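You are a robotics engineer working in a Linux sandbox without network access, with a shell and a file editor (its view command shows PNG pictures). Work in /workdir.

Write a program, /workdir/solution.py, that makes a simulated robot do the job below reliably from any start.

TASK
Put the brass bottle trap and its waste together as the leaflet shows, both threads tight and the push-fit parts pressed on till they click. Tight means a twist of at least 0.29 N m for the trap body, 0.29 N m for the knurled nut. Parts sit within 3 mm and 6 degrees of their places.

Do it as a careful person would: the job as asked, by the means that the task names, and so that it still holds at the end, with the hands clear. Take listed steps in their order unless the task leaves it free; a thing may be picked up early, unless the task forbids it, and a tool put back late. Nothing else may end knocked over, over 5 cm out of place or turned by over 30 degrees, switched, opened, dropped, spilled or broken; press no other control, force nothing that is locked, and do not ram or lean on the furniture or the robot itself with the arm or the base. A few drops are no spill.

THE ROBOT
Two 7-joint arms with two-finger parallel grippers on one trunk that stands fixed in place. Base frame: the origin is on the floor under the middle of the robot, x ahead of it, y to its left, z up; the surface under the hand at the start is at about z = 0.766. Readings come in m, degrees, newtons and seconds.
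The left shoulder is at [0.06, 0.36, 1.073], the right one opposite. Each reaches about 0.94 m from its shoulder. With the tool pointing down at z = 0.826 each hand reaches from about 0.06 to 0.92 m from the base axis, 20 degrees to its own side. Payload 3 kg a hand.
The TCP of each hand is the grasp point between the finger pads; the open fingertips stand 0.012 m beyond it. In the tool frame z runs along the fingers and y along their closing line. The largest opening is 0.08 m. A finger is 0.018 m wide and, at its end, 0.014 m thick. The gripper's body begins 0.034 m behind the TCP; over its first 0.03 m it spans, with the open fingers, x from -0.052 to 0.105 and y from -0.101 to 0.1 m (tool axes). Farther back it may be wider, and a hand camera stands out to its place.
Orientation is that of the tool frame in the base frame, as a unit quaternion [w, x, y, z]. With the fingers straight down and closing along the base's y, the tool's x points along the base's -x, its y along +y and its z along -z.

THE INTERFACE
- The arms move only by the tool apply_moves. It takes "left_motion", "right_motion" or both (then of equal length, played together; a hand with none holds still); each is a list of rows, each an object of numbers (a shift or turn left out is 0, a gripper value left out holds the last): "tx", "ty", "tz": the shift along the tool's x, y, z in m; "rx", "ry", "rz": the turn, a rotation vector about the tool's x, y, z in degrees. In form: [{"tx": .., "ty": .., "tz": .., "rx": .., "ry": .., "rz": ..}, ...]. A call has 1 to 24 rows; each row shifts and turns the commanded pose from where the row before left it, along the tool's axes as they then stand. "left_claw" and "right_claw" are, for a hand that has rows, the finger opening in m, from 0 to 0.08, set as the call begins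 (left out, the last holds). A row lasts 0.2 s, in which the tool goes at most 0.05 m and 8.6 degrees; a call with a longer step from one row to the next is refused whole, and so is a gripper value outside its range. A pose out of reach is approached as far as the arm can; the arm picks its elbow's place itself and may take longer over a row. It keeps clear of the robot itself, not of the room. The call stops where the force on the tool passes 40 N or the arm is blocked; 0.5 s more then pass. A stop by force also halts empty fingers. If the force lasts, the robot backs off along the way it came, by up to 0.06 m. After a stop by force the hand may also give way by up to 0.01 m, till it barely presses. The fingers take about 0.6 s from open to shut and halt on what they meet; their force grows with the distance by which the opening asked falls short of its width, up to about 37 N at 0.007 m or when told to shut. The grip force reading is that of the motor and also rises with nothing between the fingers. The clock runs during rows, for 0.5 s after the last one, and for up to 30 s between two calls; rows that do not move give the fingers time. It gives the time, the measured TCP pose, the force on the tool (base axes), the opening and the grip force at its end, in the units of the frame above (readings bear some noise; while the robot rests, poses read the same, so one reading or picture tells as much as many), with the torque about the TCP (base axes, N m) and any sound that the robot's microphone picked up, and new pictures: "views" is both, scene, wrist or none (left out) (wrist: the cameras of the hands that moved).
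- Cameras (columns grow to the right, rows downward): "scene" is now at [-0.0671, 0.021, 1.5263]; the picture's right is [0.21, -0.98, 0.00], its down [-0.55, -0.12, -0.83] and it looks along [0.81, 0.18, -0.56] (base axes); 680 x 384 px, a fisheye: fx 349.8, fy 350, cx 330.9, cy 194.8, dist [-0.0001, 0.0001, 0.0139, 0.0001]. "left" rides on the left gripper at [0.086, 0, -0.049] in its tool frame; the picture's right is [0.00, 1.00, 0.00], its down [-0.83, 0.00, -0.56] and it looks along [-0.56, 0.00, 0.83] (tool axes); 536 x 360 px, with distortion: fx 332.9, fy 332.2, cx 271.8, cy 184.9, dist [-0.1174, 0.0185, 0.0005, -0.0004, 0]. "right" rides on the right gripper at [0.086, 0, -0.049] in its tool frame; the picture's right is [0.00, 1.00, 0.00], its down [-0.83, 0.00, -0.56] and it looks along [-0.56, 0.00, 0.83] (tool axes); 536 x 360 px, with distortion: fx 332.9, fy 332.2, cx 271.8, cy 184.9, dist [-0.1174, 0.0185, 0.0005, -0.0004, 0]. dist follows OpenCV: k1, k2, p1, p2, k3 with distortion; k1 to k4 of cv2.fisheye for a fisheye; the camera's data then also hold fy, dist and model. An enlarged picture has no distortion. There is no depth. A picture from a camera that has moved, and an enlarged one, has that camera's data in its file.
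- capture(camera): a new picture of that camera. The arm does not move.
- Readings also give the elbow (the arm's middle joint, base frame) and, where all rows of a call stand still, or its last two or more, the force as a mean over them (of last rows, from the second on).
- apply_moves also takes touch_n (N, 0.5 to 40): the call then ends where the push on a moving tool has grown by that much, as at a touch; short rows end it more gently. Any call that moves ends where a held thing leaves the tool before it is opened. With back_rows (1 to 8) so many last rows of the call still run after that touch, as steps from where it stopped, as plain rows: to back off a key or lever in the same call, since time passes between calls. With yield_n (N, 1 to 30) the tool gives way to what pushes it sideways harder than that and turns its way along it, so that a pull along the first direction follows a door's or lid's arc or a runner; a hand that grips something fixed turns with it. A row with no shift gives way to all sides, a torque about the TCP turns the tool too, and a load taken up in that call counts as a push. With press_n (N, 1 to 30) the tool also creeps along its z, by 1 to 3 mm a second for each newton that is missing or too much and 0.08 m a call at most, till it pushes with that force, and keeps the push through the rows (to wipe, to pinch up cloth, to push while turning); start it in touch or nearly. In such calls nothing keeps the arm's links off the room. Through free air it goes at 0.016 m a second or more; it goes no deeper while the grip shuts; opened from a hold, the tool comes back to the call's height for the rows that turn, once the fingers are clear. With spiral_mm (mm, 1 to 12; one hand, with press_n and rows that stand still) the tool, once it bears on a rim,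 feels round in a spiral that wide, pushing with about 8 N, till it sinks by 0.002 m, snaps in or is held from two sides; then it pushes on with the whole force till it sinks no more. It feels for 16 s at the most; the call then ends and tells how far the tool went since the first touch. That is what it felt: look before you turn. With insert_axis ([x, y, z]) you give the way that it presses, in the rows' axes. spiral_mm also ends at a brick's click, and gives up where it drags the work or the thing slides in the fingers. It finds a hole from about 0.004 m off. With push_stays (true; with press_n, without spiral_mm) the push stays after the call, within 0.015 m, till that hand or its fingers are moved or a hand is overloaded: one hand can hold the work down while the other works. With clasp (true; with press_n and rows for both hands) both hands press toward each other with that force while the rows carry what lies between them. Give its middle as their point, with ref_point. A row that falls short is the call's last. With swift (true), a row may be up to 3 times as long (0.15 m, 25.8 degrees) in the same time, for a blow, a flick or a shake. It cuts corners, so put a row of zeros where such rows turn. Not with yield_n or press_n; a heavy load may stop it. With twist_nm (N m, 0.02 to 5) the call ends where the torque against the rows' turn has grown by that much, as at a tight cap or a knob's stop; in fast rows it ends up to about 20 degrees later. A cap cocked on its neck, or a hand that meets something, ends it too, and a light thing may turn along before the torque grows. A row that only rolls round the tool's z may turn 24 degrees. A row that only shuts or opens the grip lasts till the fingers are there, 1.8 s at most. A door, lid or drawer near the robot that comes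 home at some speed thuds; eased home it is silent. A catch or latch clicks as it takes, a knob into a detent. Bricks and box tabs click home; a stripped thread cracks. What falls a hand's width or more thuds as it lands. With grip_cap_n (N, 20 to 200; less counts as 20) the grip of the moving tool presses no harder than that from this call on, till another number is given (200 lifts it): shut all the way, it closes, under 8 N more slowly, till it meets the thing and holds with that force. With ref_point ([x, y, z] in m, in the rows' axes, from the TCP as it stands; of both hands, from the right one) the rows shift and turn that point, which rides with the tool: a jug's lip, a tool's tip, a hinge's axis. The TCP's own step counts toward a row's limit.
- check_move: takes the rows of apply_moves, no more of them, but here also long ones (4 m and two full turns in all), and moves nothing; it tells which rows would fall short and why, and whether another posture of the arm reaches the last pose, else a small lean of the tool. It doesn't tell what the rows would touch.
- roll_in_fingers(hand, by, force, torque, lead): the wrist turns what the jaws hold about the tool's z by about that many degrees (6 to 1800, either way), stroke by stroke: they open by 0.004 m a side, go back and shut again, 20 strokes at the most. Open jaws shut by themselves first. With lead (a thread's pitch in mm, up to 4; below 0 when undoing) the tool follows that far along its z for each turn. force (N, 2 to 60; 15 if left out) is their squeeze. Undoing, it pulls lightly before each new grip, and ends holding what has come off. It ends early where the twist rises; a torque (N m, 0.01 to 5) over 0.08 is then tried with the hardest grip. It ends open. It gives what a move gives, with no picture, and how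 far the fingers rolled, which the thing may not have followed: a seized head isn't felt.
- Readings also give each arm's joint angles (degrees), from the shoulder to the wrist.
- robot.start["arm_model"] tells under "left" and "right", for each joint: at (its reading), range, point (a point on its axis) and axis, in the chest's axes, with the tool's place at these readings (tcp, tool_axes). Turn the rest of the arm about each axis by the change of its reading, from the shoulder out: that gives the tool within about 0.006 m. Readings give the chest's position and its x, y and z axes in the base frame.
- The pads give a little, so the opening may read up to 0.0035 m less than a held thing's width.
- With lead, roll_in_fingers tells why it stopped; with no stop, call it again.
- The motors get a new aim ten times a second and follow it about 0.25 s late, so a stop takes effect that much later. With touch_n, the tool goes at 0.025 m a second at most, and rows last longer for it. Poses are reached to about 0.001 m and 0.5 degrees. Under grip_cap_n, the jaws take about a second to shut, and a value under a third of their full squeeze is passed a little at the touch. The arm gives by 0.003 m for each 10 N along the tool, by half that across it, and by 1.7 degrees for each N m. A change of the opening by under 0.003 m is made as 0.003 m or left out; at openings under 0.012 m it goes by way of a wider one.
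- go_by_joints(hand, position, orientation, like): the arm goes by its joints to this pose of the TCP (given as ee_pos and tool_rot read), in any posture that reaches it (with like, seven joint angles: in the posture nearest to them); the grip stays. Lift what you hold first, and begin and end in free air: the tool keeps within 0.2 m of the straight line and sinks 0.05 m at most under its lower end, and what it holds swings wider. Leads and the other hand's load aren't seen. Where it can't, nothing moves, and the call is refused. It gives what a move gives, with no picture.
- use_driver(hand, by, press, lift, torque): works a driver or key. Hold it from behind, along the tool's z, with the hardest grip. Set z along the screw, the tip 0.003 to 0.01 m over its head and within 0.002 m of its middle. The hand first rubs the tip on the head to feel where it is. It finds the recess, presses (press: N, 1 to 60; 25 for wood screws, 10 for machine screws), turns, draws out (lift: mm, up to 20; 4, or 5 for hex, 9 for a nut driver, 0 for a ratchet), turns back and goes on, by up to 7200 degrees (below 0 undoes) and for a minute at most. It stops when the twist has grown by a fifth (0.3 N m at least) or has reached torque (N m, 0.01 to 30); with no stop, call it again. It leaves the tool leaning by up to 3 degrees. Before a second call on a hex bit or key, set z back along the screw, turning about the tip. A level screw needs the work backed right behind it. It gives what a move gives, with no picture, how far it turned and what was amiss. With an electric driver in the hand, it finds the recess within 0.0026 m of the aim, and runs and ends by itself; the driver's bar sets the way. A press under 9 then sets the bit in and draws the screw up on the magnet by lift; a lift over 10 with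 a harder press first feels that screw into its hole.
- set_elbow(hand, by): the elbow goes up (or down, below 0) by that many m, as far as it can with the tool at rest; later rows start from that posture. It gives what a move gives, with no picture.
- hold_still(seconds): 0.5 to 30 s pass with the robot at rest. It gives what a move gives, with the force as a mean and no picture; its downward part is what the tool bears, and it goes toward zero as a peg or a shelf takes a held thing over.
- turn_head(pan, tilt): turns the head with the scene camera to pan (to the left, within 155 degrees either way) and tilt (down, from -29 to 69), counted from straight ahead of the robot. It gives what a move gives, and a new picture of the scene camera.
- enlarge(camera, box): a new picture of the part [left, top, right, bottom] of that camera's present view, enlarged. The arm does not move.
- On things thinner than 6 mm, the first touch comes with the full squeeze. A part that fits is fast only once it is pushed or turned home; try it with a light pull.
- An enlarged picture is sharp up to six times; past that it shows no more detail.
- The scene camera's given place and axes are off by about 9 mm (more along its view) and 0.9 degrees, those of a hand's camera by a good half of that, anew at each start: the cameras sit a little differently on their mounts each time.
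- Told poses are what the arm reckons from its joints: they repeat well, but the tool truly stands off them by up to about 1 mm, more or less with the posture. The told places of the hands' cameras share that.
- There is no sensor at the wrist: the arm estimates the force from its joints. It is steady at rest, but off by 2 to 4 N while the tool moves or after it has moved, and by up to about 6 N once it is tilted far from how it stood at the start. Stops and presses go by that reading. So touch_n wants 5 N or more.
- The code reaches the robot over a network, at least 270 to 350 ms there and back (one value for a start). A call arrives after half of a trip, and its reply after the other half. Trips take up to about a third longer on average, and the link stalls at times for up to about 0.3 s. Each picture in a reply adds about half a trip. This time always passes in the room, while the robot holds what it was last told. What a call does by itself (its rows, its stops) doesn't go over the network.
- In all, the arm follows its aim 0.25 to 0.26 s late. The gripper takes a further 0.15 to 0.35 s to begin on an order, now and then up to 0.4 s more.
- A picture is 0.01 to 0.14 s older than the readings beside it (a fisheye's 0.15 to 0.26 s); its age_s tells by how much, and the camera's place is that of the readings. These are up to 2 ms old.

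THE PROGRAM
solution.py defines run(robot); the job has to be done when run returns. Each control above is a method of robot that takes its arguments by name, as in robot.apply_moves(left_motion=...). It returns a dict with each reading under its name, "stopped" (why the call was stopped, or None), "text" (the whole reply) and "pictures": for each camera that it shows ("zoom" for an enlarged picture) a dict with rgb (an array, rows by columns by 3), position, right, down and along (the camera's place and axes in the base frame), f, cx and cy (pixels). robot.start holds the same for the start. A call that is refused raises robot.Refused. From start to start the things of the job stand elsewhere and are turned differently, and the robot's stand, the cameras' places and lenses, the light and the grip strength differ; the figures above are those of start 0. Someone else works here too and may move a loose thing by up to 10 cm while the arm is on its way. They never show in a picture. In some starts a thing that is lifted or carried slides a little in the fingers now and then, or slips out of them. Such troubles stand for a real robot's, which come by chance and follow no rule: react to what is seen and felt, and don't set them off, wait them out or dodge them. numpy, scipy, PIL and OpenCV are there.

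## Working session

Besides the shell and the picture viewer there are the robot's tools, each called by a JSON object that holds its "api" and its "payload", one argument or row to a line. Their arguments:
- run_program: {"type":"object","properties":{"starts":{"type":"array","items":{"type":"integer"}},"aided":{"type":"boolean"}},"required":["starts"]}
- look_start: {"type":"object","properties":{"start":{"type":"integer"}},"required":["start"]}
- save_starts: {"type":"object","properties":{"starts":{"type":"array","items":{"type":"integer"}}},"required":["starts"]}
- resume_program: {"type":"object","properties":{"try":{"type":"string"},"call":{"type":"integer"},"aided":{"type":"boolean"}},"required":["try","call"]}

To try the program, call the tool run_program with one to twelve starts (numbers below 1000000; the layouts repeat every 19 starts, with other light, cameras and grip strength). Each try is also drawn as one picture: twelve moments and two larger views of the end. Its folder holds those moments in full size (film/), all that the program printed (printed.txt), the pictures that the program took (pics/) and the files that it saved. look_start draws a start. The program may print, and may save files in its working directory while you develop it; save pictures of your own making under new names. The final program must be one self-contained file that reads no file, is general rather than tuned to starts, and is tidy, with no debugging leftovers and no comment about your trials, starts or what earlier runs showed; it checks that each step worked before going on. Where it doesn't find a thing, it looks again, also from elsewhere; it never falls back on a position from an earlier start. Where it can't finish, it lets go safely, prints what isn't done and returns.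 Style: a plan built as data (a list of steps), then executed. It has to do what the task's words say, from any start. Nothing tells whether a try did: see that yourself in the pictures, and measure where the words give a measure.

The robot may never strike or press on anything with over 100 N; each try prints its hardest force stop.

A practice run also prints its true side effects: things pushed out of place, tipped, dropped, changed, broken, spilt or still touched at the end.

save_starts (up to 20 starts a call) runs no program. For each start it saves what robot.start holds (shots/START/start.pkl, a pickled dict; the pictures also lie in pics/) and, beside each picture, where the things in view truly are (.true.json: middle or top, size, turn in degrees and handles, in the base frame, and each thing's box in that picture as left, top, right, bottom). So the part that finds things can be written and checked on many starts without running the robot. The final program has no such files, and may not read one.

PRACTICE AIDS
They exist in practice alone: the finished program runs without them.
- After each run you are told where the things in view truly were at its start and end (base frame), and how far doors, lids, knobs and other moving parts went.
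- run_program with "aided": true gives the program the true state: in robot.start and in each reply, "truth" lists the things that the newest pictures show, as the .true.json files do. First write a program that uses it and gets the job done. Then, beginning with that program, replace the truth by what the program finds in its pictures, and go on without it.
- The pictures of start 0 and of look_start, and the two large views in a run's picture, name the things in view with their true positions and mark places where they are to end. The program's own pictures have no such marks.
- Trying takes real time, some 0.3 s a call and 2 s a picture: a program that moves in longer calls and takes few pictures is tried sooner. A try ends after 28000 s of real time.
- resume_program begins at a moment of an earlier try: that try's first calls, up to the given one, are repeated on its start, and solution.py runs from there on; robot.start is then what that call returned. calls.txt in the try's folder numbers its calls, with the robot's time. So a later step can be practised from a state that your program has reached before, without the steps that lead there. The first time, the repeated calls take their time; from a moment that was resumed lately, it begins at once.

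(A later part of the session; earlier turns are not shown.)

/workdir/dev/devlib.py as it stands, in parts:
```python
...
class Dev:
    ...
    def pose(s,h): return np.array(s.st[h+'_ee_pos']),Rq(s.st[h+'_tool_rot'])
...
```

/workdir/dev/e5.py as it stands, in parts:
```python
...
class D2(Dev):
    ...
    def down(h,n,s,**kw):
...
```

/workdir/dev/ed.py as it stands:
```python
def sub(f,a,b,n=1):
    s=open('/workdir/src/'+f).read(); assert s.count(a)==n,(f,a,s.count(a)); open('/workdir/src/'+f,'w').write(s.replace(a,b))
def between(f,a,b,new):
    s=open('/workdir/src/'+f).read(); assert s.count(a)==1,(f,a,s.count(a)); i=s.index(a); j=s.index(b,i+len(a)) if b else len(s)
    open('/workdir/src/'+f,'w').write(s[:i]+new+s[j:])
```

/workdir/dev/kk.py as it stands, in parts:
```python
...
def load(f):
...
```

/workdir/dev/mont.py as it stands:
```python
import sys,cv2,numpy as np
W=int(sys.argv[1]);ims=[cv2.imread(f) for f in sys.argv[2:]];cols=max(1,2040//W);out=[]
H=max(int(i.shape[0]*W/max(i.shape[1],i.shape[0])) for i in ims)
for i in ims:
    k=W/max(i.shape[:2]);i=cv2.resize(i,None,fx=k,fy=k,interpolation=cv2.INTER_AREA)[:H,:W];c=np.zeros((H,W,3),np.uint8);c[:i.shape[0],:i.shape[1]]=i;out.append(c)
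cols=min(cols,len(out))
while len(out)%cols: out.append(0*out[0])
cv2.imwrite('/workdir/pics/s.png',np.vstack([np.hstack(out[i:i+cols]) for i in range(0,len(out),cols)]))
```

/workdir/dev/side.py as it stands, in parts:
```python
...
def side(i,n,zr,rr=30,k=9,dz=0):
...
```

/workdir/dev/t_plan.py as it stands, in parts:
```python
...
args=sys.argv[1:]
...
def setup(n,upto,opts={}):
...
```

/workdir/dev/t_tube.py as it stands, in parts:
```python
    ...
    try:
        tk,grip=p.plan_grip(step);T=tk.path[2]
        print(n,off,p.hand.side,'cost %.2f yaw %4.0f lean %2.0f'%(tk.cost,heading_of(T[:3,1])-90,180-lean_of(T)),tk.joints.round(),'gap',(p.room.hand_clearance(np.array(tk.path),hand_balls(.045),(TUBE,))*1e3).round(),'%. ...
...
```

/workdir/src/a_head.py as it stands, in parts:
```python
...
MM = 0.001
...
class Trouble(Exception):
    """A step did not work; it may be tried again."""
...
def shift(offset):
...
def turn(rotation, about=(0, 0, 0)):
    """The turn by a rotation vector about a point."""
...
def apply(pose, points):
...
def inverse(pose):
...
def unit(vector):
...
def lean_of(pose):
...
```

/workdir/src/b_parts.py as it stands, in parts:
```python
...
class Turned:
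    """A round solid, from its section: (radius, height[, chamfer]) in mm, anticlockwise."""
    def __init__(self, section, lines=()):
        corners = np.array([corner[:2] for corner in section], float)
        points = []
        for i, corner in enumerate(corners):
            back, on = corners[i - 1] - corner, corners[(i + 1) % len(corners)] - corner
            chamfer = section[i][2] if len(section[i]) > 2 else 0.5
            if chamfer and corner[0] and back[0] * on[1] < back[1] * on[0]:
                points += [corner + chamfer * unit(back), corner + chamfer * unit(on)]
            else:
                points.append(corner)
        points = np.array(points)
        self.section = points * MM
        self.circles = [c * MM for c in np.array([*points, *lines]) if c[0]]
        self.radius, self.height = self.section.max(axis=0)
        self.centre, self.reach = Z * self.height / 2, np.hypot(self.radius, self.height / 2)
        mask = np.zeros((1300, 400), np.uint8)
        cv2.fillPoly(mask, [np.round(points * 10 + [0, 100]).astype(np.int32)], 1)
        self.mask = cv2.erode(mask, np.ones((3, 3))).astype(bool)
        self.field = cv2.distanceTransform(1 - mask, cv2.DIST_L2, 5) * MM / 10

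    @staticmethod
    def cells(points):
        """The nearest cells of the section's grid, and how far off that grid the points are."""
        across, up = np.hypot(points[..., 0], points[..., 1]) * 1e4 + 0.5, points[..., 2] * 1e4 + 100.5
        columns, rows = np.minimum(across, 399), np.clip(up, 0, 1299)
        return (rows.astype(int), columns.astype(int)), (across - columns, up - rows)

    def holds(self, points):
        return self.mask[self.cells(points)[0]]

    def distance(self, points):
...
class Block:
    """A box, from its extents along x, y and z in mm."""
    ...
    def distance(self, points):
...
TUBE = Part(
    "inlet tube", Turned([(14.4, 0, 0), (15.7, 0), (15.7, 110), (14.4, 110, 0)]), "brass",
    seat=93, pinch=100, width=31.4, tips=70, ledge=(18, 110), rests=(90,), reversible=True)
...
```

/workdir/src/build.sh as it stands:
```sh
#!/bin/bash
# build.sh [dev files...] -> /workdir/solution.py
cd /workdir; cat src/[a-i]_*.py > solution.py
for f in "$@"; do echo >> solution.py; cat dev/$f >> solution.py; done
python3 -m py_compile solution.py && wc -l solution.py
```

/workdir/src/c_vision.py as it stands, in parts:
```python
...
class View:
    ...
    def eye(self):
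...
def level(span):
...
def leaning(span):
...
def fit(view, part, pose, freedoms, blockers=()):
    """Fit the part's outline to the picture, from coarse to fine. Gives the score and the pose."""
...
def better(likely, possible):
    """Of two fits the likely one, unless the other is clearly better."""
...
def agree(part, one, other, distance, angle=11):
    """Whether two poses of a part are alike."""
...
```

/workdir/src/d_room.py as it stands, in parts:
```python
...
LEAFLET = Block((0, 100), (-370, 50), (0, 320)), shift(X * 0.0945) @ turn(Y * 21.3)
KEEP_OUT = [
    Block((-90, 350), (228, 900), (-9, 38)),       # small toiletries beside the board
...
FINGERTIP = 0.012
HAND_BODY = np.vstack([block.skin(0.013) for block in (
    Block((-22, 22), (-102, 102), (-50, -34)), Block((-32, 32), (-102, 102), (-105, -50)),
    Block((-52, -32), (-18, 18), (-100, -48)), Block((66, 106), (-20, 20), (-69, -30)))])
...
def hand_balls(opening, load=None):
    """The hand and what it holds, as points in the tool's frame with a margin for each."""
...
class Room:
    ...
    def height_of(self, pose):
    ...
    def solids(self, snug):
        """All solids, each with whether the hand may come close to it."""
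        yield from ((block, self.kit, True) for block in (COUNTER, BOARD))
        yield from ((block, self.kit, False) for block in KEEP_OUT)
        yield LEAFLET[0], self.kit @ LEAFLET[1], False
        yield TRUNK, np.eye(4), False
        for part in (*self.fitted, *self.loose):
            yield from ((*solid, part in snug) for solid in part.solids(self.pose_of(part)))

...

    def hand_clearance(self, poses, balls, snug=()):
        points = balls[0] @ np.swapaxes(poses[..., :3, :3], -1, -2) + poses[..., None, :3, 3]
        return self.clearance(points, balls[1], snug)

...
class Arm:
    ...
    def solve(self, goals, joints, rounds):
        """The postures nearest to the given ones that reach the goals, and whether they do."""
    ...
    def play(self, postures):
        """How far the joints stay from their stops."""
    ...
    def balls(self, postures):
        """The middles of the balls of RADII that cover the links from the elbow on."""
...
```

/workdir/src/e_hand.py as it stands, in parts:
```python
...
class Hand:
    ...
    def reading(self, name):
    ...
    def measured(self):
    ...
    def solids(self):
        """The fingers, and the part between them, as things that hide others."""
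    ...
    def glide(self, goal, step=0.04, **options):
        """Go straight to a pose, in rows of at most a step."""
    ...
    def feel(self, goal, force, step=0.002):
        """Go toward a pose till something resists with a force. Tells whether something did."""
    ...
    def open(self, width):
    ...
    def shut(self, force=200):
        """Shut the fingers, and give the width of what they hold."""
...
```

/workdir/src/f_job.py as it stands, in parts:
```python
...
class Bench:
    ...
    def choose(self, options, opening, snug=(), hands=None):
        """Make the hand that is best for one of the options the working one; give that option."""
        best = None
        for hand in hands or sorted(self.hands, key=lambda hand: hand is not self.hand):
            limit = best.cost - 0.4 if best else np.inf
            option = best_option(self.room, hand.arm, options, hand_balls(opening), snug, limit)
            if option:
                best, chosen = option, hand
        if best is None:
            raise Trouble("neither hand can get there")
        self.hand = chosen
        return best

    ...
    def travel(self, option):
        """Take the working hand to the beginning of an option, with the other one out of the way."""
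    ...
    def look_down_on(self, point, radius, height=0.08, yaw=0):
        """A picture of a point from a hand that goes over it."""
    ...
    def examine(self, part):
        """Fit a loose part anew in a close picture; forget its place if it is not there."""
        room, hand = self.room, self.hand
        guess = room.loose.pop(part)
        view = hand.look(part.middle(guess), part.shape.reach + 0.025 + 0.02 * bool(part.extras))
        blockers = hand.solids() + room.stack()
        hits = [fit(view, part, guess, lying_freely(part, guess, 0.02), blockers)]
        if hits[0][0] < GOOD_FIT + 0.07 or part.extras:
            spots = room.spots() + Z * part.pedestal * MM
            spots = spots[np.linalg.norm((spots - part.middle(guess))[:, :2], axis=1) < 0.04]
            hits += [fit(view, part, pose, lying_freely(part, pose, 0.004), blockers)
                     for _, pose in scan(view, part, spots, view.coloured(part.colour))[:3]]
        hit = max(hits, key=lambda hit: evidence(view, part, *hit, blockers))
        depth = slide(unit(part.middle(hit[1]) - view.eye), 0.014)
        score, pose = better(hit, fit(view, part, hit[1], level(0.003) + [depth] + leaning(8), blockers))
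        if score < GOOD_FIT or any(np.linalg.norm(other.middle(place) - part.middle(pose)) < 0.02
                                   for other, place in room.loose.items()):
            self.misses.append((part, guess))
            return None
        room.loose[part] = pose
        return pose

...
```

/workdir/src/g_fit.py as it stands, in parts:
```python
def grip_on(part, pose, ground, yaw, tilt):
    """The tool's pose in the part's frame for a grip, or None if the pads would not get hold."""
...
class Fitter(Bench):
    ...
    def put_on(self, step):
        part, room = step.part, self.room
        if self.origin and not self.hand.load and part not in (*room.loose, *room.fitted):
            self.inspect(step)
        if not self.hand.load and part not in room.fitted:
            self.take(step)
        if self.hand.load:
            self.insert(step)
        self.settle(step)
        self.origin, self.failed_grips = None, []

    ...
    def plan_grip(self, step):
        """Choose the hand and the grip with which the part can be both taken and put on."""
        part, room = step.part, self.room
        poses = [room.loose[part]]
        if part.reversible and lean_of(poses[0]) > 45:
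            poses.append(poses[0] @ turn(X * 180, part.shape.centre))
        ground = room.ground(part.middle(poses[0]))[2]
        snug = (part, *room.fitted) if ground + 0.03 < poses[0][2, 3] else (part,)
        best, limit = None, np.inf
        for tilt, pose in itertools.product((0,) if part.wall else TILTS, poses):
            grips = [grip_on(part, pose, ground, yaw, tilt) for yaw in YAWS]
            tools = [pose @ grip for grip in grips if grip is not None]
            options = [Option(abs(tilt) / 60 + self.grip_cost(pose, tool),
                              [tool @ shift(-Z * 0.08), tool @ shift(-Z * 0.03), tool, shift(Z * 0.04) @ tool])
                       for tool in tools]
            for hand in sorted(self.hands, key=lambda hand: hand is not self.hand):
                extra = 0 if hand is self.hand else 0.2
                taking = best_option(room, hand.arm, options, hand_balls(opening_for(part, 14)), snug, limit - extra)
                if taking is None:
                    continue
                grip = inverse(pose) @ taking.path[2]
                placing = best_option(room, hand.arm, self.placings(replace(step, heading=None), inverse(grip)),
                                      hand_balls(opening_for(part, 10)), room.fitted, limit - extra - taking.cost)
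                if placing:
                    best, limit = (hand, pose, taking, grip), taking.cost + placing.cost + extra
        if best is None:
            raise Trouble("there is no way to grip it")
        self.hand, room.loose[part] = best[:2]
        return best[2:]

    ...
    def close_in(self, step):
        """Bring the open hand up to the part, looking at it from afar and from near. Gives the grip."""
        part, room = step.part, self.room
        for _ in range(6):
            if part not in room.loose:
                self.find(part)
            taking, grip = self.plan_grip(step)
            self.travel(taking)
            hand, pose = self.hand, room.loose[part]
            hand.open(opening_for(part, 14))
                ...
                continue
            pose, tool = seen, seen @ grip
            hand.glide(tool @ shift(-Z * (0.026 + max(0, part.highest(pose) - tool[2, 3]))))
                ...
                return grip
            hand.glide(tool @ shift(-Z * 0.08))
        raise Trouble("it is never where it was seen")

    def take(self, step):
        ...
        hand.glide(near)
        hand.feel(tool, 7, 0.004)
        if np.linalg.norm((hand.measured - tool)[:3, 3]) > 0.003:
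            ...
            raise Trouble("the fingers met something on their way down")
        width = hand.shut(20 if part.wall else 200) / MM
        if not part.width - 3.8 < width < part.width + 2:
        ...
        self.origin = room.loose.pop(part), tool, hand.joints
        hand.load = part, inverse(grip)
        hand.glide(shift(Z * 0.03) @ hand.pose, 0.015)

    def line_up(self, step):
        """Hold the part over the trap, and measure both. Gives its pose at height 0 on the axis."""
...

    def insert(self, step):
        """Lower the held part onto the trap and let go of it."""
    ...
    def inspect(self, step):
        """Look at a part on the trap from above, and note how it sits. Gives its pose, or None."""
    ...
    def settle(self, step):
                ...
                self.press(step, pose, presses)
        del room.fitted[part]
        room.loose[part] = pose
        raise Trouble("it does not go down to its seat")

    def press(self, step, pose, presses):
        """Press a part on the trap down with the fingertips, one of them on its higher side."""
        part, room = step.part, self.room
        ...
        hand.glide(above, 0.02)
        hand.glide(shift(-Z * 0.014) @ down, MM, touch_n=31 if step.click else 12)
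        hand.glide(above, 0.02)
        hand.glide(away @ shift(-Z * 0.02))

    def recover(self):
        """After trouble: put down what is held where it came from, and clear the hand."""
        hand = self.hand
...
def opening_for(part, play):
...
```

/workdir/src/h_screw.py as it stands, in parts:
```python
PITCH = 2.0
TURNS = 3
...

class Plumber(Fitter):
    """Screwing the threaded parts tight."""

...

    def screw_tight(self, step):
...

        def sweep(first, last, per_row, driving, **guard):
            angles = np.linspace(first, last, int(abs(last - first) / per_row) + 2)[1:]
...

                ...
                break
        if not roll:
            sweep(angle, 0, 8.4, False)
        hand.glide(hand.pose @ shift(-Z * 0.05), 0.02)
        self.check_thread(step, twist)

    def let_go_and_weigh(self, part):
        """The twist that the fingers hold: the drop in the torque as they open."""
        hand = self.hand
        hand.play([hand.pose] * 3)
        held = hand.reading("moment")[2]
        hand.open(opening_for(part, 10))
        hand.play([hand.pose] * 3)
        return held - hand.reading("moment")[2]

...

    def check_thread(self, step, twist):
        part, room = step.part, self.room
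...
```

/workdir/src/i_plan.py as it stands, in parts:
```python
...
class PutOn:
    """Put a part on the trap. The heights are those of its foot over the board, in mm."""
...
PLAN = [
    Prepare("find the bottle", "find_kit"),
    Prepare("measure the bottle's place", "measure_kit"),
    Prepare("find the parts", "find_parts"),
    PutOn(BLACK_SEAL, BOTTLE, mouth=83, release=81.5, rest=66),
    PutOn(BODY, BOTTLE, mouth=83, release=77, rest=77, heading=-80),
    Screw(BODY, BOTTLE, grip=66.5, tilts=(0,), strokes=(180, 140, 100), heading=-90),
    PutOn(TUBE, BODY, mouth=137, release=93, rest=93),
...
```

```bash
cd /tmp/m1; cat > /workdir/dev/t_tube2.py <<'EOF'
exec(open('/workdir/dev/t_plan.py').read().split("if __name__=='__main__':\n  step")[0])
step=PLAN[6];m,p=setup(int(args[0]),step);part=TUBE;room=p.room;pose=room.loose[part]
names=['ctr','brd','toil','toil2','tall','jug','glas','cupb','wall','wall2','leaf','trunk']+[q.name[:5] for q in (*room.fitted,*room.loose) for _ in q.solids(np.eye(4))]
def lim(P,M):
    g=[((sh.distance(apply(inverse(T),P))-M).min()*1e3,n) for (sh,T,c),n in zip(room.solids(()),names) if n not in('inlet',)]
    return '%3.0f %-5s'%min(g)
for flip in (0,1):
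 for tilt in (0,15,30,45,60):
  out=[]
  for yaw in range(-90,61,15):
    g=grip_on(part,pose,.775,yaw+90+180*flip,tilt*(1-2*flip));tool=pose@g;b=hand_balls(.045)
    wr=np.array([tool[:3,3]-tool[:3,2]*w for w in (0.232,.167,.125)])
    out.append(lim(np.vstack([apply(tool,b[0]),wr]),np.r_[b[1],.065,.065,.058]))
  print(flip,'%2d'%tilt,'|'.join(out))
print(list(range(-90,61,15)))
EOF
python3 /workdir/dev/t_tube2.py 1; python3 - <<'EOF'
import json,glob
for s in (1,0,9):
  f=glob.glob('/workdir/shots/%d/pics/*scene.true.json'%s)[0];j=json.load(open(f));T=j if isinstance(j,list) else j.get('things',j)
  print(s)
  B=[t for t in T if t['name']=='trap bottle'][0]['centre']
  for t in T:
    c=t['centre']
    if c[0]-B[0]>.1 or c[1]-B[1]>.2: print('  ',t['name'],[round((a-b)*1e3) for a,b in zip(c[:2],B)],t.get('size'),t.get('yaw'),t.get('foot_top_z'))
EOF
```

```text
0  0 -10 glas |-10 glas |-10 glas |-10 glas |-15 leaf |-32 leaf |-46 leaf |-45 leaf |-46 leaf |-39 leaf |-23 leaf 
0 15 -17 glas |-17 glas |-17 glas |-11 glas | -7 leaf |-21 leaf |-40 leaf |-45 leaf |-48 leaf |-51 leaf |-44 leaf 
0 30 -26 glas |-26 glas |-20 glas |-10 jug  | -5 jug  |-11 leaf |-30 leaf |-44 leaf |-50 leaf |-52 leaf |-52 leaf 
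0 45 -39 tall |-35 glas |-20 glas |-11 jug  | -5 jug  | -3 leaf |-20 leaf |-45 leaf |-52 leaf |-54 leaf |-53 leaf 
1
   inlet tube [175, 110] [0.031, 0.031, 0.11] -90.0 [0.775, 0.885]
   trap body [100, 149] [0.084, 0.053, 0.066] -90.0 [0.775, 0.841]
   wad of toilet paper [-53, 263] [0.052, 0.038, 0.037] 8.0 [0.761, 0.806]
   wad of toilet paper [41, 253] [0.047, 0.046, 0.04] 121.0 [0.758, 0.812]
   lid [17, 335] [0.072, 0.072, 0.01] -90.0 [0.809, 0.819]
   face cream jar [17, 335] [0.064, 0.064, 0.049] -90.0 [0.766, 0.815]
   bottle trap leaflet [152, -160] [0.42, 0.115, 0.296] -90.0 [0.775, 1.071]
0Traceback (most recent call last):
  File "/workdir/dev/t_tube2.py", line 11, in <module>
    g=grip_on(part,pose,.775,yaw+90+180*flip,tilt*(1-2*flip));tool=pose@g;b=hand_balls(.045)
                                                                   ~~~~^~
ValueError: matmul: Input operand 1 does not have enough dimensions (has 0, gufunc core with signature (n?,k),(k,m?)->(n?,m?) requires 1)
Traceback (most recent call last):
  File "<stdin>", line 5, in <module>
IndexError: list index out of range
```

```bash
cd /workdir; ls runs/017_start1/v00* | head; ls runs/016_start1 | head; python3 - <<'EOF'
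import json,glob
for s in range(19):
  fs=glob.glob('/workdir/shots/%d/**/*.true.json'%s,recursive=True)
  seen={}
  for f in fs:
    j=json.load(open(f));T=j if isinstance(j,list) else j.get('things',j)
    for t in T: seen[t['name']+str(t['centre'])]=t
  B=[t for t in seen.values() if t['name']=='trap bottle']
  if not B: print(s,len(fs));continue
  B=B[0]['centre']
  print(s,[(t['name'][:10],[round((a-b)*1e3) for a,b in zip(t['centre'][:2],B)],[round(x*1e3) for x in t['size']]) for t in seen.values() if t['centre'][0]-B[0]>.19])
EOF
```

```text
runs/017_start1/v0030_survey.jpg
runs/017_start1/v0031_survey.jpg
runs/017_start1/v0032_survey.jpg
runs/017_start1/v0033_survey.jpg
runs/017_start1/v0036_examine.jpg
runs/017_start1/v0038_examine.jpg
runs/017_start1/v0045_lineup.jpg
runs/017_start1/v0051_inspect.jpg
runs/017_start1/v0059_inspect.jpg
runs/017_start1/v0062_examine.jpg
calls.txt
film
film.png
pics
printed.txt
shots.pkl
solution.py
0 3
1 []
2 []
3 3
4 3
5 []
6 3
7 3
8 []
9 3
10 []
11 []
12 []
13 3
14 []
15 []
16 []
17 []
18 []
```

```bash
cd /workdir; python3 dev/mont.py 1000 runs/017_start1/v0030_survey.jpg runs/017_start9/v0030_survey.jpg; grep -o "jug[^;]*" runs/017_start1/*.txt | head -3
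```

```text
(no output)
```

View /workdir/pics/s.png

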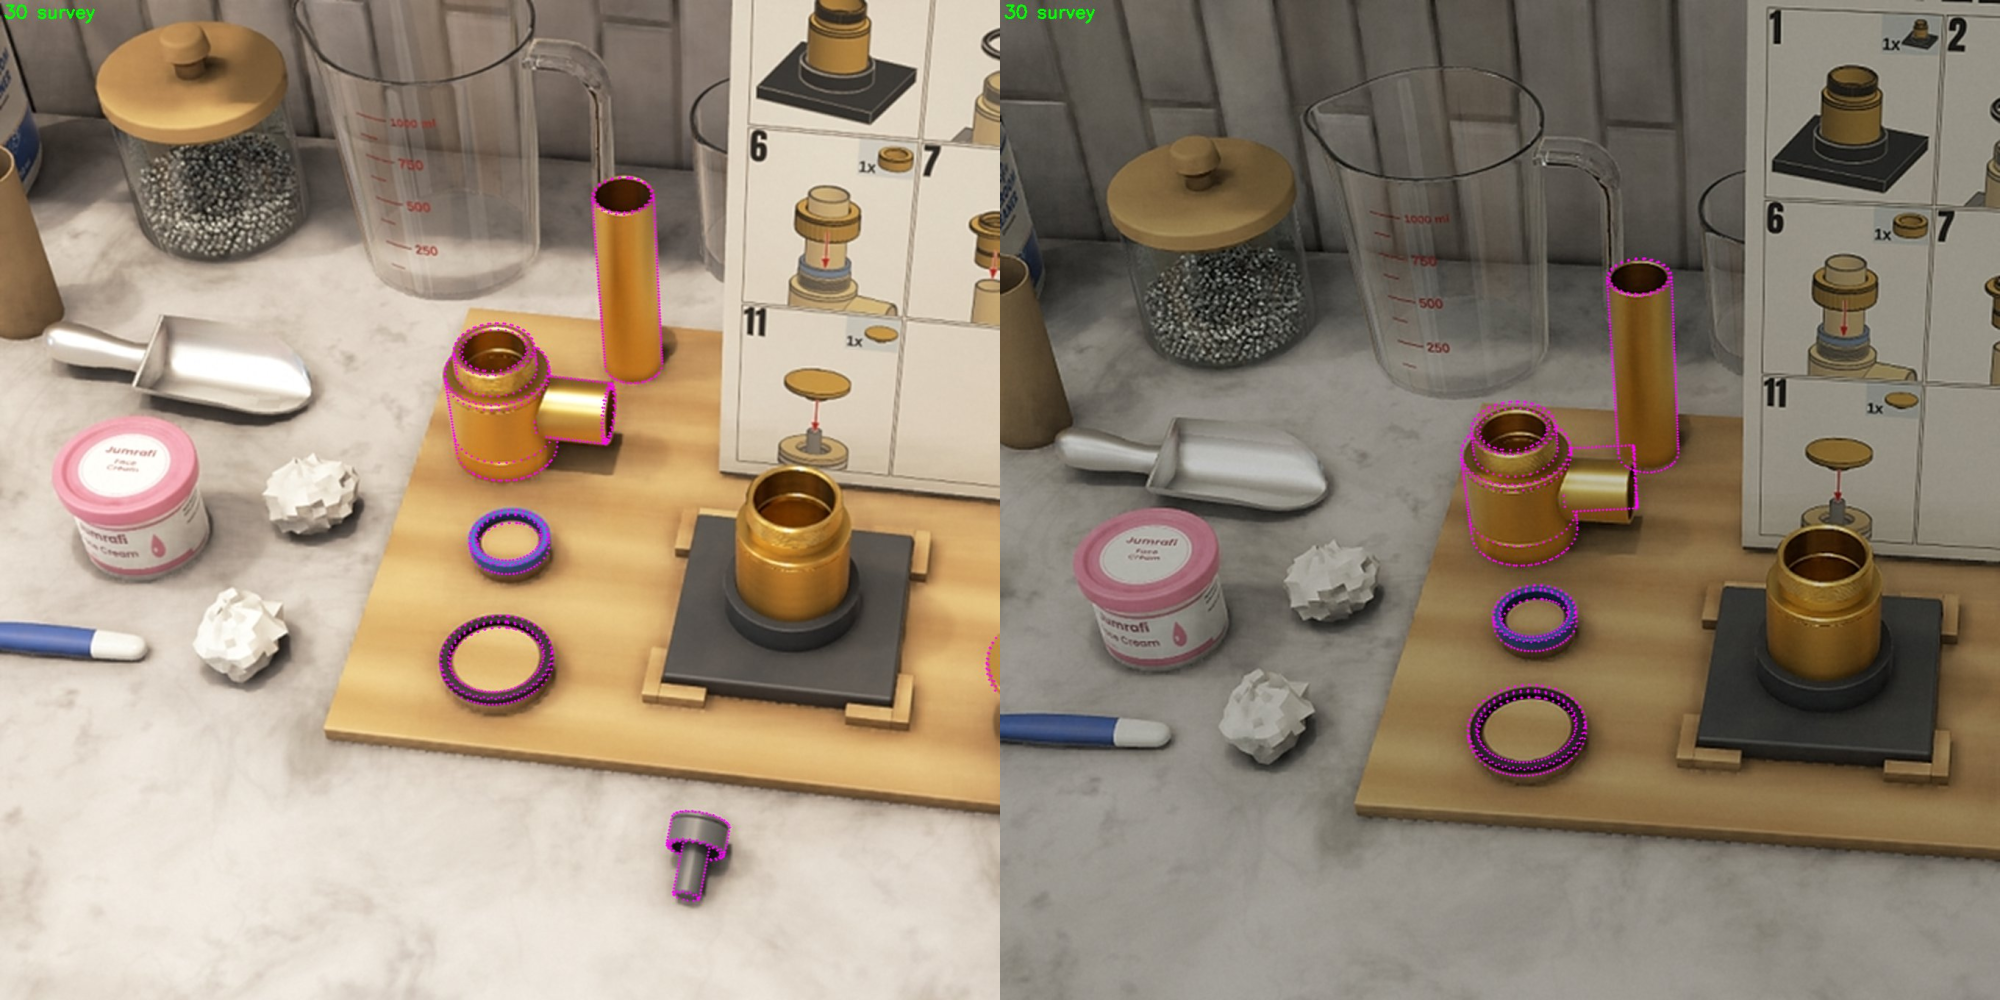

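```bash
cd /workdir/dev; python3 - <<'EOF'
from kk import *
vs=[load('/workdir/runs/017_start%d/k0030_survey.pkl'%s) for s in (1,9)]
def ray(d,u):
    v=d['view'];u=np.array(u,float)*v.size[0]/1000;w=v.camera[:3,:3]@np.r_[(u-v.centre)/v.f,1];return v.eye-d['state']['kit'][:3,3],unit(w)
def at(d,u,z): e,w=ray(d,u);return (e+w*(z*MM-e[2])/w[2])*1e3
def tri(u,v):
    A=np.zeros((3,3));b=np.zeros(3)
    for e,w in (ray(vs[0],u),ray(vs[1],v)): P=np.eye(3)-np.outer(w,w);A+=P;b+=P@e
    return np.linalg.solve(A,b)*1e3
print('glass base',at(vs[0],(700,268),-9),at(vs[0],(722,281),-9),at(vs[1],(715,360),-9),at(vs[1],(740,373),-9))
print('jug base front',at(vs[0],(455,297),-9),at(vs[1],(465,397),-9))
print('handle top',tri((598,65),(608,165)),'glass rim left',tri((692,112),(702,207)),'tube top',tri((623,195),(640,277)))
EOF
cd /tmp/m1; sed -i 's/for tilt in (0,15,30,45,60)/for tilt in (15,22,30,37,45)/; s/range(-90,61,15)/range(-45,-4,5)/g' /workdir/dev/t_tube2.py;  python3 /workdir/dev/t_tube2.py 1
```

```text
glass base [283.14  85.66  -9.  ] [272.72  71.24  -9.  ] [257.21  81.26  -9.  ] [246.93  66.12  -9.  ]
jug base front [239.4  222.37  -9.  ] [210.15 212.94  -9.  ]
handle top [357.66 153.93  59.09] glass rim left [517.58 124.29 -70.92] tube top [321.32 134.51   3.93]
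0 15 -11 glas | -8 glas | -7 glas | -7 leaf | -9 leaf |-15 leaf |-21 leaf |-26 leaf |-33 leaf 
0 22 -10 glas | -8 jug  | -6 jug  | -5 jug  | -6 leaf |-11 leaf |-17 leaf |-21 leaf |-28 leaf 
0 30 -10 jug  | -7 jug  | -6 jug  | -5 jug  | -5 jug  | -5 leaf |-11 leaf |-17 leaf |-23 leaf 
0 37 -11 jug  | -8 jug  | -7 jug  | -4 jug  | -3 jug  | -3 leaf | -7 leaf |-13 leaf |-19 leaf 
0 45 -11 jug  | -8 jug  | -6 jug  | -5 jug  | -4 jug  |  1 leaf | -3 leaf | -8 leaf |-14 leaf 
1 15 -25 leaf |-20 leaf |-15 leaf | -9 leaf | -9 leaf |-15 leaf |-21 leaf |-26 leaf |-33 leaf 
1 22 -20 leaf |-15 leaf |-10 leaf | -5 jug  | -6 leaf |-11 leaf |-17 leaf |-21 leaf |-28 leaf 
1 30 -12 leaf | -9 leaf | -6 jug  | -5 jug  | -5 jug  | -5 leaf |-11 leaf |-17 leaf |-23 leaf 
1 37 -11 jug  | -8 jug  | -7 jug  | -4 jug  | -3 jug  | -3 leaf | -7 leaf |-13 leaf |-19 leaf 
1 45 -11 jug  | -8 jug  | -6 jug  | -5 jug  | -4 jug  |  1 leaf | -3 leaf | -8 leaf |-14 leaf 
[-45, -40, -35, -30, -25, -20, -15, -10, -5]
```

```bash
cd /workdir; cat > /tmp/e3.py <<'EOF'
import sys; sys.path.insert(0,'/workdir/dev')
from ed import *
# ---- shapes of any size
sub('b_parts.py','mask = np.zeros((1300, 400), np.uint8)','mask = np.zeros((int(self.height * 1e4) + 200, int(self.radius * 1e4) + 100), np.uint8)')
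between('b_parts.py','''    @staticmethod
    def cells(points):''','''        return (rows.astype''','''    def cells(self, points):
        """The nearest cells of the section's grid, and how far off that grid the points are."""
        across, up = np.hypot(points[..., 0], points[..., 1]) * 1e4 + 0.5, points[..., 2] * 1e4 + 100.5
        columns, rows = np.minimum(across, self.mask.shape[1] - 1), np.clip(up, 0, len(self.mask) - 1)
''')
between('d_room.py','''KEEP_OUT = [''','''TRUNK =''','''JUG = Turned([(0, 0), (62, 0), (62, 138), (0, 138)]), shift([0.272, 0.24, 0])
KEEP_OUT = [
    Block((-90, 350), (228, 900), (-9, 38)),       # small toiletries beside the board
    Block((-150, 350), (295, 900), (-9, 60)),
    Block((100, 350), (300, 900), (-9, 275)),      # tall bottles
    Block((250, 350), (-385, 900), (-9, 140)),     # glasses behind the board
    Block((190, 350), (-24, 900), (535, 1500)),    # wall cupboard
    Block((350, 900), (-900, 900), (-800, 1500)),  # walls
    Block((-900, 900), (-900, -685), (-800, 1500))]
''')
sub('d_room.py','''        yield LEAFLET[0], self.kit @ LEAFLET[1], False
''','''        yield from ((shape, self.kit @ pose, False) for shape, pose in (LEAFLET, JUG))
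''')
sub('d_room.py','''    def hand_clearance(self, poses, balls, snug=()):
''','''    def hand_clearance(self, poses, balls, snug=()):
        """The least free gap round a hand in each of the poses."""
''')
# ---- examine: keep a part on its surface unless it is clearly elsewhere
sub('f_job.py','''        score, pose = better(hit, fit(view, part, hit[1], level(0.003) + [depth] + leaning(8), blockers))
''','''        free = fit(view, part, hit[1], level(0.003) + [depth] + leaning(8), blockers)
        score, pose = hit if agree(part, hit[1], free[1], 0.0035, 4) else better(hit, free)
''')
# ---- close in / take
between('g_fit.py','''            taking, grip = self.plan_grip(step)
            self.travel(taking)''','''            pose, tool = seen, seen @ grip''','''            plan, pose = self.plan_grip(step), room.loose[part]
            if plan is None:
                self.look_down_on(apply(pose, Z * part.shape.height), 0.05, 0.14)
                self.examine(part)
                continue
            (taking, grip), hand = plan, self.hand
            self.travel(taking)
            hand.open(opening_for(part, 14))
            seen = self.examine(part)
            if (seen is None or not agree(part, pose, seen, 0.015)
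                    or room.hand_clearance((seen @ grip)[None], hand.balls(), (part, *room.fitted)) < -2 * MM):
                continue
''')
sub('g_fit.py','''        if best is None:
            raise Trouble("there is no way to grip it")
''','''        if best is None:
            return None
''')
sub('g_fit.py','''"""Choose the hand and the grip with which the part can be both taken and put on."""''','''"""Choose a hand that can both take the part and put it on. Gives its way in and the grip, or None."""''')
sub('g_fit.py','raise Trouble("it is never where it was seen")','raise Trouble("no hand gets at it")')
between('g_fit.py','''        hand.feel(tool, 7, 0.004)''','''        width = hand.shut''','''        if part.wall:
            self.dip_into_ring(part, tool)
        else:
            hand.feel(tool, 7, 0.004)
        if np.linalg.norm((hand.measured - tool)[:3, 3]) > 0.003:
            hand.glide(near)
            raise Trouble("the fingers met something on their way down")
''')
sub('g_fit.py','''        hand.load = part, inverse(grip)
''','''        hand.load = part, shift(Z * (hand.measured - tool)[2, 3] * bool(part.wall)) @ inverse(grip)
''')
sub('g_fit.py','''    def line_up(self, step):''','''    def dip_into_ring(self, part, tool):
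        """Feel for the floor in a ring: the peg that centres it, or else the surface it lies on."""
        hand, ground = self.hand, self.room.ground(tool[:3, 3])[2]
        hand.feel(shift(-Z * 0.005) @ tool, 7, 0.004)
        if hand.measured[2, 3] - FINGERTIP < ground + 0.003:
            hand.glide(shift(Z * part.tips * MM) @ hand.measured)

    def line_up(self, step):''')
# ---- settle
between('g_fit.py','''        part, room = step.part, self.room
        for presses in range(4):''','''        del room.fitted[part]
        room.loose''','''        part, room, felt_down = step.part, self.room, 0
        for presses in range(4):
            pose = self.inspect(step)
            if pose is None:
                raise Trouble("it is not seen on the trap")
            height, lean = room.height_of(pose) - step.rest, lean_of(pose)
            seated = (abs(height) < 3 or felt_down) and lean < 4.5 or felt_down > 1
            clicked = any("snap" in sound or "click" in sound for sound in self.sounds)
            if seated and (clicked or not step.click or presses):
                return
            if presses < 3:
                felt_down += self.press(step, pose, presses)
''')
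sub('g_fit.py','''"""Press a part on the trap down with the fingertips, one of them on its higher side."""''','''"""Press a part down with the fingertips, one on its higher side. Tells whether it is down."""''')
sub('g_fit.py','''        hand.glide(shift(-Z * 0.014) @ down, MM, touch_n=31 if step.click else 12)
        hand.glide(above, 0.02)
        hand.glide(away @ shift(-Z * 0.02))
''','''        hand.glide(shift(-Z * 0.014) @ down, MM, touch_n=31 if step.click else 12)
        short = (hand.measured - down)[2, 3] / MM + 1
        hand.glide(above, 0.02)
        hand.glide(away @ shift(-Z * 0.02))
        return abs(short) < 1.6
''')
# ---- screwing
between('h_screw.py','''PITCH = 2.0''','''class Plumber''','''PITCH = 2.0    # mm
TURNS = 3
TIGHT = 0.42   # N m: well over the twist asked, as the arm only estimates it
STIFF = 0.055  # N m by which the twist grows for each degree once the seal bears


''')
between('h_screw.py','''        def sweep(first''','''        if not roll:''','''        def sweep(first, last, per_row, driving):
            angles = np.linspace(first, last, int(abs(last - first) / per_row) + 2)[1:]
            hand.play([at(angle, self.turned[part] + driving * (angle - first)) for angle in angles])
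            self.turned[part] += driving * (last - first)
            return last

        angle, twists = 0.0, [0.0]
        while not is_tight(twists) and len(twists) < 16:
            if angle > span - 14:
                angle = sweep(angle, 0, 22 if roll else 8.3, False)
            if abs(hand.shut() / MM - part.width + 1) > 3:
                hand.open(opening_for(part, 10))
                raise Trouble("the fingers do not get hold of it")
            free = 360 * TURNS - 6 - self.turned[part]
            if free > 3:
                angle = sweep(angle, min(span, angle + free), 12 if roll else 8.3, True)
                hand.open(opening_for(part, 10))
            else:
                angle = sweep(angle, angle + 2 + (TIGHT + 0.08 - max(0, twists[-1])) / STIFF, 2, True)
                twists.append(self.let_go_and_weigh(part))
''')
sub('h_screw.py','''            sweep(angle, 0, 8.4, False)
''','''            sweep(angle, 0, 8.3, False)
''')
sub('h_screw.py','''        self.check_thread(step, twist)
''','''        if not is_tight(twists):
            raise Trouble(f"the twist is only {twists[-1]:.2f} N m")
        self.check_thread(step)
''')
between('h_screw.py','''    def check_thread''',None,'''    def check_thread(self, step):
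        """Check in a picture that the part has gone all the way down its thread."""
        part, room = step.part, self.room
        room.fitted[part] = seat = shift(Z * part.seat * MM) @ turn(Z * (step.heading or 0))
        pose = self.inspect(PutOn(part, step.onto, part.seat + 8, part.seat, part.seat))
        room.fitted.setdefault(part, seat)
        if pose is None or abs(room.height_of(pose) - part.seat) > 3:
            raise Trouble("it is not screwed home")


def is_tight(twists):
    """Whether the last twist was enough, or the fingers slip at one that is nearly so."""
    return twists[-1] >= TIGHT or len(twists) > 3 and min(twists[-3:]) > 0.33


''')
sub('h_screw.py','''        hand.play([hand.pose] * 3)
        held = hand.reading("moment")[2]
        hand.open(opening_for(part, 10))
        hand.play([hand.pose] * 3)
''','''        hand.play([hand.pose] * 3)
        held = hand.reading("moment")[2]
        hand.open(opening_for(part, 10))
        hand.play([hand.pose] * 3)
''')
sub('i_plan.py','grip=66.5','grip=67')
EOF
python3 /tmp/e3.py && src/build.sh && cd /tmp/m1 && sed -i "s/tk,grip=p.plan_grip(step);T=tk.path\[2\]/tk,grip=p.plan_grip(step) or (None,None)\n        if tk is None: raise Trouble('no way')\n        T=tk.path[2]/" /workdir/dev/t_tube.py && (python3 /workdir/dev/t_tube.py 1 3 > /tmp/a.txt &  python3 /workdir/dev/t_tube.py 9 6 > /tmp/b.txt; wait); cat /tmp/a.txt /tmp/b.txt
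```

```text
1599 solution.py
1 (0, 0) left cost 5.75 yaw -200 lean 45 [ 30.  26. -10. 111. 116.   3.  68.] gap [35. 21.  1. 12.] 9s
1 (6, 0) no way
1 (-6, 0) left cost 3.94 yaw -210 lean 45 [ -2.  25.  22. 113. 102.   2.  63.] gap [24. 18.  5. 12.] 9s
1 (0, 6) left cost 4.97 yaw -200 lean 45 [ 30.  26. -11. 111. 115.   4.  68.] gap [39. 24.  4. 16.] 9s
1 (0, -6) left cost 4.42 yaw -210 lean 45 [ -2.  26.  22. 112. 100.   1.  65.] gap [28. 15.  3.  6.] 8s
1 (-12, -5) left cost 2.18 yaw  -40 lean 15 [ 21.  26.  -8. 104.  17.  37. -39.] gap [33. 14.  6. 13.] 5s
3 (0, 0) right cost 5.60 yaw -200 lean 45 [ 47.  46.  -8.  79. -51.  45. -83.] gap [35. 21.  1. 12.] 11s
3 (6, 0) no way
3 (-6, 0) right cost 3.74 yaw -210 lean 30 [ 41.  52.  -1.  63. -32.  59. -94.] gap [20.  8.  0.  0.] 9s
3 (0, 6) right cost 4.77 yaw -200 lean 45 [ 47.  47.  -8.  77. -51.  45. -83.] gap [39. 24.  4. 16.] 11s
3 (0, -6) right cost 4.22 yaw -210 lean 45 [ 48.  51.  -7.  69. -47.  56. -80.] gap [28. 15.  3.  6.] 10s
3 (-12, -5) left cost 2.25 yaw  -40 lean 15 [ 44.  34. -27.  96.  29.  42. -37.] gap [33. 14.  6. 13.] 5s
9 (0, 0) left cost 5.33 yaw -200 lean 45 [  -4.   39.   15.  105.  -14.   -7. -181.] gap [35. 21.  1. 12.] 9s
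9 (6, 0) left cost 8.86 yaw -200 lean 60 [ 10.  39.   4.  90. 151.  10.  23.] gap [27. 23.  4. 14.] 7s
9 (-6, 0) left cost 4.35 yaw -200 lean 45 [  -4.   38.   15.  107.  -14.   -8. -181.] gap [33. 23.  6. 12.] 9s
9 (0, 6) left cost 4.70 yaw -200 lean 45 [  -5.   39.   16.  106.  -13.   -7. -182.] gap [39. 24.  4. 16.] 9s
9 (0, -6) left cost 5.19 yaw  -30 lean 30 [  5.  38.   8.  92.  13.  22. -31.] gap [41. 14.  0.  8.] 7s
9 (-12, -5) left cost 2.24 yaw  -40 lean 15 [ 15.  44.  -6.  74.  15.  49. -37.] gap [33. 14.  6. 13.] 5s
6 (0, 0) left cost 5.45 yaw -200 lean 45 [ -16.   39.   22.  106.  -28.   -6. -175.] gap [35. 21.  1. 12.] 9s
6 (6, 0) left cost 8.29 yaw -200 lean 60 [  3.  37.   7.  94. 143.  12.  28.] gap [27. 23.  4. 14.] 7s
6 (-6, 0) left cost 4.35 yaw -200 lean 45 [ -16.   39.   21.  107.  -29.   -7. -174.] gap [33. 23.  6. 12.] 9s
6 (0, 6) left cost 4.82 yaw -200 lean 45 [ -17.   40.   23.  106.  -28.   -6. -176.] gap [39. 24.  4. 16.] 9s
6 (0, -6) left cost 5.04 yaw -210 lean 45 [ 26.  37. -19.  97.  87.  22.  88.] gap [28. 15.  3.  6.] 9s
6 (-12, -5) left cost 2.22 yaw  -40 lean 15 [  7.  42.   1.  77.  10.  48. -39.] gap [33. 14.  6. 13.] 5s
```

```bash
cd /tmp/m1; sed -i "s/'tall','jug','glas','cupb','wall','wall2','leaf','trunk'/'tall','glas','cupb','wall','wall2','leaf','jug','trunk'/" /workdir/dev/t_tube2.py;  python3 /workdir/dev/t_tube2.py 1; grep -n "tube" /workdir/dev/e5.py | head -20; grep -h -i "leant\|pushed out\|side eff" /workdir/runs/016_start*/printed.txt | cut -c1-200 | head
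```

```text
0 15  -5 glas | -4 glas | -4 jug  | -7 leaf | -9 leaf |-15 leaf |-21 leaf |-26 leaf |-33 leaf 
0 22  -4 glas | -4 jug  | -4 jug  | -3 jug  | -6 leaf |-11 leaf |-17 leaf |-21 leaf |-28 leaf 
0 30  -4 jug  | -4 jug  | -4 jug  | -2 jug  | -3 leaf | -5 leaf |-11 leaf |-17 leaf |-23 leaf 
0 37  -4 jug  | -4 jug  | -4 jug  | -1 jug  |  1 leaf | -3 leaf | -7 leaf |-13 leaf |-19 leaf 
0 45  -4 jug  | -4 jug  | -2 jug  | -0 jug  |  5 jug  |  1 leaf | -3 leaf | -8 leaf |-14 leaf 
1 15 -25 leaf |-20 leaf |-15 leaf | -9 leaf | -9 leaf |-15 leaf |-21 leaf |-26 leaf |-33 leaf 
1 22 -20 leaf |-15 leaf |-10 leaf | -5 leaf | -6 leaf |-11 leaf |-17 leaf |-21 leaf |-28 leaf 
1 30 -12 leaf | -9 leaf | -4 leaf | -2 jug  | -3 leaf | -5 leaf |-11 leaf |-17 leaf |-23 leaf 
1 37  -5 leaf | -4 jug  | -4 jug  | -1 jug  |  1 leaf | -3 leaf | -7 leaf |-13 leaf |-19 leaf 
1 45  -4 jug  | -4 jug  | -2 jug  | -0 jug  |  5 jug  |  1 leaf | -3 leaf | -8 leaf |-14 leaf 
[-45, -40, -35, -30, -25, -20, -15, -10, -5]
64:    HOME={'black seal':(-.055,.135),'blue washer':(.022,.145),'trap body':(.1,.1645),'inlet tube':(.175,.11),'hair catcher':(.035,-.115),'knurled nut':(.037,-.19),'waste body':(-.05,-.125),'white seal':(-.05,-.215),'waste flange':(-.05,-.305),'waste dome':(.037,-.28)}
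65:    GRIP={'black seal':(.8005,.016),'blue washer':(.7955,.052),'trap body':(.8415,.06),'inlet tube':(.867,.05),'hair catcher':(.808,.035),'knurled nut':(.7905,.065),'waste body':(.820,.075),'white seal':(.8005,.018),'waste flange':(.7965,.072),'waste dome':(.792,.07)}
69:        d.mv(h,np.r_[p[:2],zz],R,claw=w);d.mv(h,p+[0,0,.08],R,still=1);r=look(h,p-[0,0,.012],name,0.13 if 'tube' in name or 'trap' in name else .085);t=where(r,name)
109:        R=ori(-20,35);d.mv(h,P(.05,.12,1.0),R);g=pick(h,'inlet tube',R,z=1.035);over(h,'tube',g,.912+g[2]-.775,R)
110:        down(h,24,.0022,touch_n=10,tag='tube');down(h,20,.001,touch_n=30,tag='tube push');after(h,.05,'inlet tube')
111:        d.mv(h,P(0,.1,1.04),V);g=pick(h,'blue washer',z=1.025);over(h,'blue',g,.978+g[2]-.783);down(h,24,.002,touch_n=12,tag='blue');after(h,.052,'blue washer','inlet tube',up=.1)
153:            if h=='left' and 'inlet tube' in T:
154:                p=np.array(T['inlet tube']['centre']);d.mv(h,np.r_[p[:2]-[.06*(p[2]>.8),0],.97],ori(-15,12),still=1);look(h,p,'inlet tube',.15)
157:    k=tuple(B);odd=any(T[n]['tilt']>5 for n in('inlet tube','hair catcher') if n in T)
down l 195.0 [0.6056, 0.1208, 0.7984] e [0.6, 1.1, 2.9] [-0.5, -0.5, 0.3] F [0.1, -1.2, 1.0] M [0.2, -0.21, -0.01] w 0.0503  ['the left forearm leant on something, up to 20 N']
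grip l 196.9 [0.6056, 0.1208, 0.7993] e [0.6, 1.1, 3.8] [-0.1, -0.5, 0.3] F [2.1, -1.2, 6.9] M [0.14, -0.42, -0.14] w 0.0381  ['the left forearm leant on something, up to 21 N']
lift l 199.4 [0.6037, 0.1209, 1.025] e [-1.3, 1.2, 0.0] [-0.1, -0.0, 0.2] F [0.1, 0.1, -0.6] M [-0.12, -0.18, -0.21] w 0.0381  ['the left forearm leant on something, up to 6 N']
```

```bash
cd /workdir; python3 - <<'EOF'
import sys; sys.path.insert(0,'/workdir/dev')
from ed import *
sub('d_room.py','Block((-22, 22), (-102, 102), (-50, -34)), Block((-32, 32), (-102, 102), (-105, -50)),','Block((-22, 22), (-102, 102), (-100, -34)), Block((-32, 32), (-65, 65), (-105, -50)),')
EOF
src/build.sh; cd /tmp/m1; python3 /workdir/dev/t_tube2.py 1;  (python3 /workdir/dev/t_tube.py 1 3 > /tmp/a.txt &  python3 /workdir/dev/t_tube.py 9 0 > /tmp/b.txt; wait); cat /tmp/a.txt /tmp/b.txt; grep -l "forearm leant" /workdir/runs/016*/printed.txt
```

```text
1599 solution.py
0 15  -5 glas | -4 glas | -4 jug  | -6 leaf |-11 leaf |-15 leaf |-21 leaf |-26 leaf |-33 leaf 
0 22  -4 glas | -4 jug  | -4 jug  | -3 jug  | -5 leaf |-11 leaf |-17 leaf |-21 leaf |-28 leaf 
0 30  -4 jug  | -4 jug  | -4 jug  | -2 jug  | -3 leaf | -5 leaf |-11 leaf |-17 leaf |-23 leaf 
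0 37  -4 jug  | -4 jug  | -4 jug  | -1 jug  |  1 leaf | -3 leaf | -7 leaf |-13 leaf |-19 leaf 
0 45  -4 jug  | -4 jug  | -2 jug  | -0 jug  |  5 jug  |  1 leaf | -3 leaf | -8 leaf |-14 leaf 
1 15 -25 leaf |-20 leaf |-15 leaf | -9 leaf |-11 leaf |-15 leaf |-21 leaf |-26 leaf |-33 leaf 
1 22 -20 leaf |-15 leaf |-10 leaf | -5 leaf | -5 leaf |-11 leaf |-17 leaf |-21 leaf |-28 leaf 
1 30 -12 leaf | -9 leaf | -4 leaf | -2 jug  | -3 leaf | -5 leaf |-11 leaf |-17 leaf |-23 leaf 
1 37  -5 leaf | -4 jug  | -4 jug  | -1 jug  |  1 leaf | -3 leaf | -7 leaf |-13 leaf |-19 leaf 
1 45  -4 jug  | -4 jug  | -2 jug  | -0 jug  |  5 jug  |  1 leaf | -3 leaf | -8 leaf |-14 leaf 
[-45, -40, -35, -30, -25, -20, -15, -10, -5]
1 (0, 0) left cost 5.75 yaw -200 lean 45 [ 30.  26. -10. 111. 116.   3.  68.] gap [37. 21.  1. 12.] 9s
1 (6, 0) no way
1 (-6, 0) left cost 3.94 yaw -210 lean 45 [ -2.  25.  22. 113. 102.   2.  63.] gap [26. 18.  5. 12.] 9s
1 (0, 6) left cost 4.97 yaw -200 lean 45 [ 30.  26. -11. 111. 115.   4.  68.] gap [41. 24.  4. 16.] 9s
1 (0, -6) left cost 4.42 yaw -210 lean 45 [ -2.  26.  22. 112. 100.   1.  65.] gap [32. 15.  3.  6.] 8s
1 (-12, -5) left cost 2.18 yaw  -40 lean 15 [ 21.  26.  -8. 104.  17.  37. -39.] gap [33. 14.  6. 13.] 5s
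3 (0, 0) right cost 5.60 yaw -200 lean 45 [ 47.  46.  -8.  79. -51.  45. -83.] gap [37. 21.  1. 12.] 11s
3 (6, 0) no way
3 (-6, 0) right cost 3.74 yaw -210 lean 30 [ 41.  52.  -1.  63. -32.  59. -94.] gap [20.  8.  0.  0.] 9s
3 (0, 6) right cost 4.77 yaw -200 lean 45 [ 47.  47.  -8.  77. -51.  45. -83.] gap [41. 24.  4. 16.] 11s
3 (0, -6) right cost 4.22 yaw -210 lean 45 [ 48.  51.  -7.  69. -47.  56. -80.] gap [32. 15.  3.  6.] 10s
3 (-12, -5) left cost 2.25 yaw  -40 lean 15 [ 44.  34. -27.  96.  29.  42. -37.] gap [33. 14.  6. 13.] 5s
9 (0, 0) left cost 5.33 yaw -200 lean 45 [  -4.   39.   15.  105.  -14.   -7. -181.] gap [37. 21.  1. 12.] 9s
9 (6, 0) left cost 8.86 yaw -200 lean 60 [ 10.  39.   4.  90. 151.  10.  23.] gap [29. 23.  4. 14.] 7s
9 (-6, 0) left cost 4.35 yaw -200 lean 45 [  -4.   38.   15.  107.  -14.   -8. -181.] gap [34. 23.  6. 12.] 9s
9 (0, 6) left cost 4.70 yaw -200 lean 45 [  -5.   39.   16.  106.  -13.   -7. -182.] gap [41. 24.  4. 16.] 9s
9 (0, -6) left cost 5.19 yaw  -30 lean 30 [  5.  38.   8.  92.  13.  22. -31.] gap [41. 14.  0.  8.] 7s
9 (-12, -5) left cost 2.24 yaw  -40 lean 15 [ 15.  44.  -6.  74.  15.  49. -37.] gap [33. 14.  6. 13.] 5s
0 (0, 0) left cost 5.43 yaw -200 lean 45 [  6.  24.  10. 111. 117.   0.  56.] gap [37. 21.  1. 12.] 9s
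0 (6, 0) left cost 8.77 yaw -200 lean 60 [ 19.  23. -10. 118. 152.  23.  24.] gap [29. 23.  4. 14.] 8s
0 (-6, 0) left cost 3.93 yaw -210 lean 45 [ -5.  23.  19. 117.  98.   7.  65.] gap [26. 18.  5. 12.] 9s
0 (0, 6) left cost 4.64 yaw -200 lean 45 [  5.  24.  11. 112. 116.   1.  57.] gap [41. 24.  4. 16.] 8s
0 (0, -6) left cost 4.41 yaw -210 lean 45 [ -5.  24.  19. 115.  97.   6.  66.] gap [32. 15.  3.  6.] 9s
0 (-12, -5) left cost 2.18 yaw  -40 lean 15 [  8.  25.   1. 107.  12.  36. -40.] gap [33. 14.  6. 13.] 5s
/workdir/runs/016_start3/printed.txt
```

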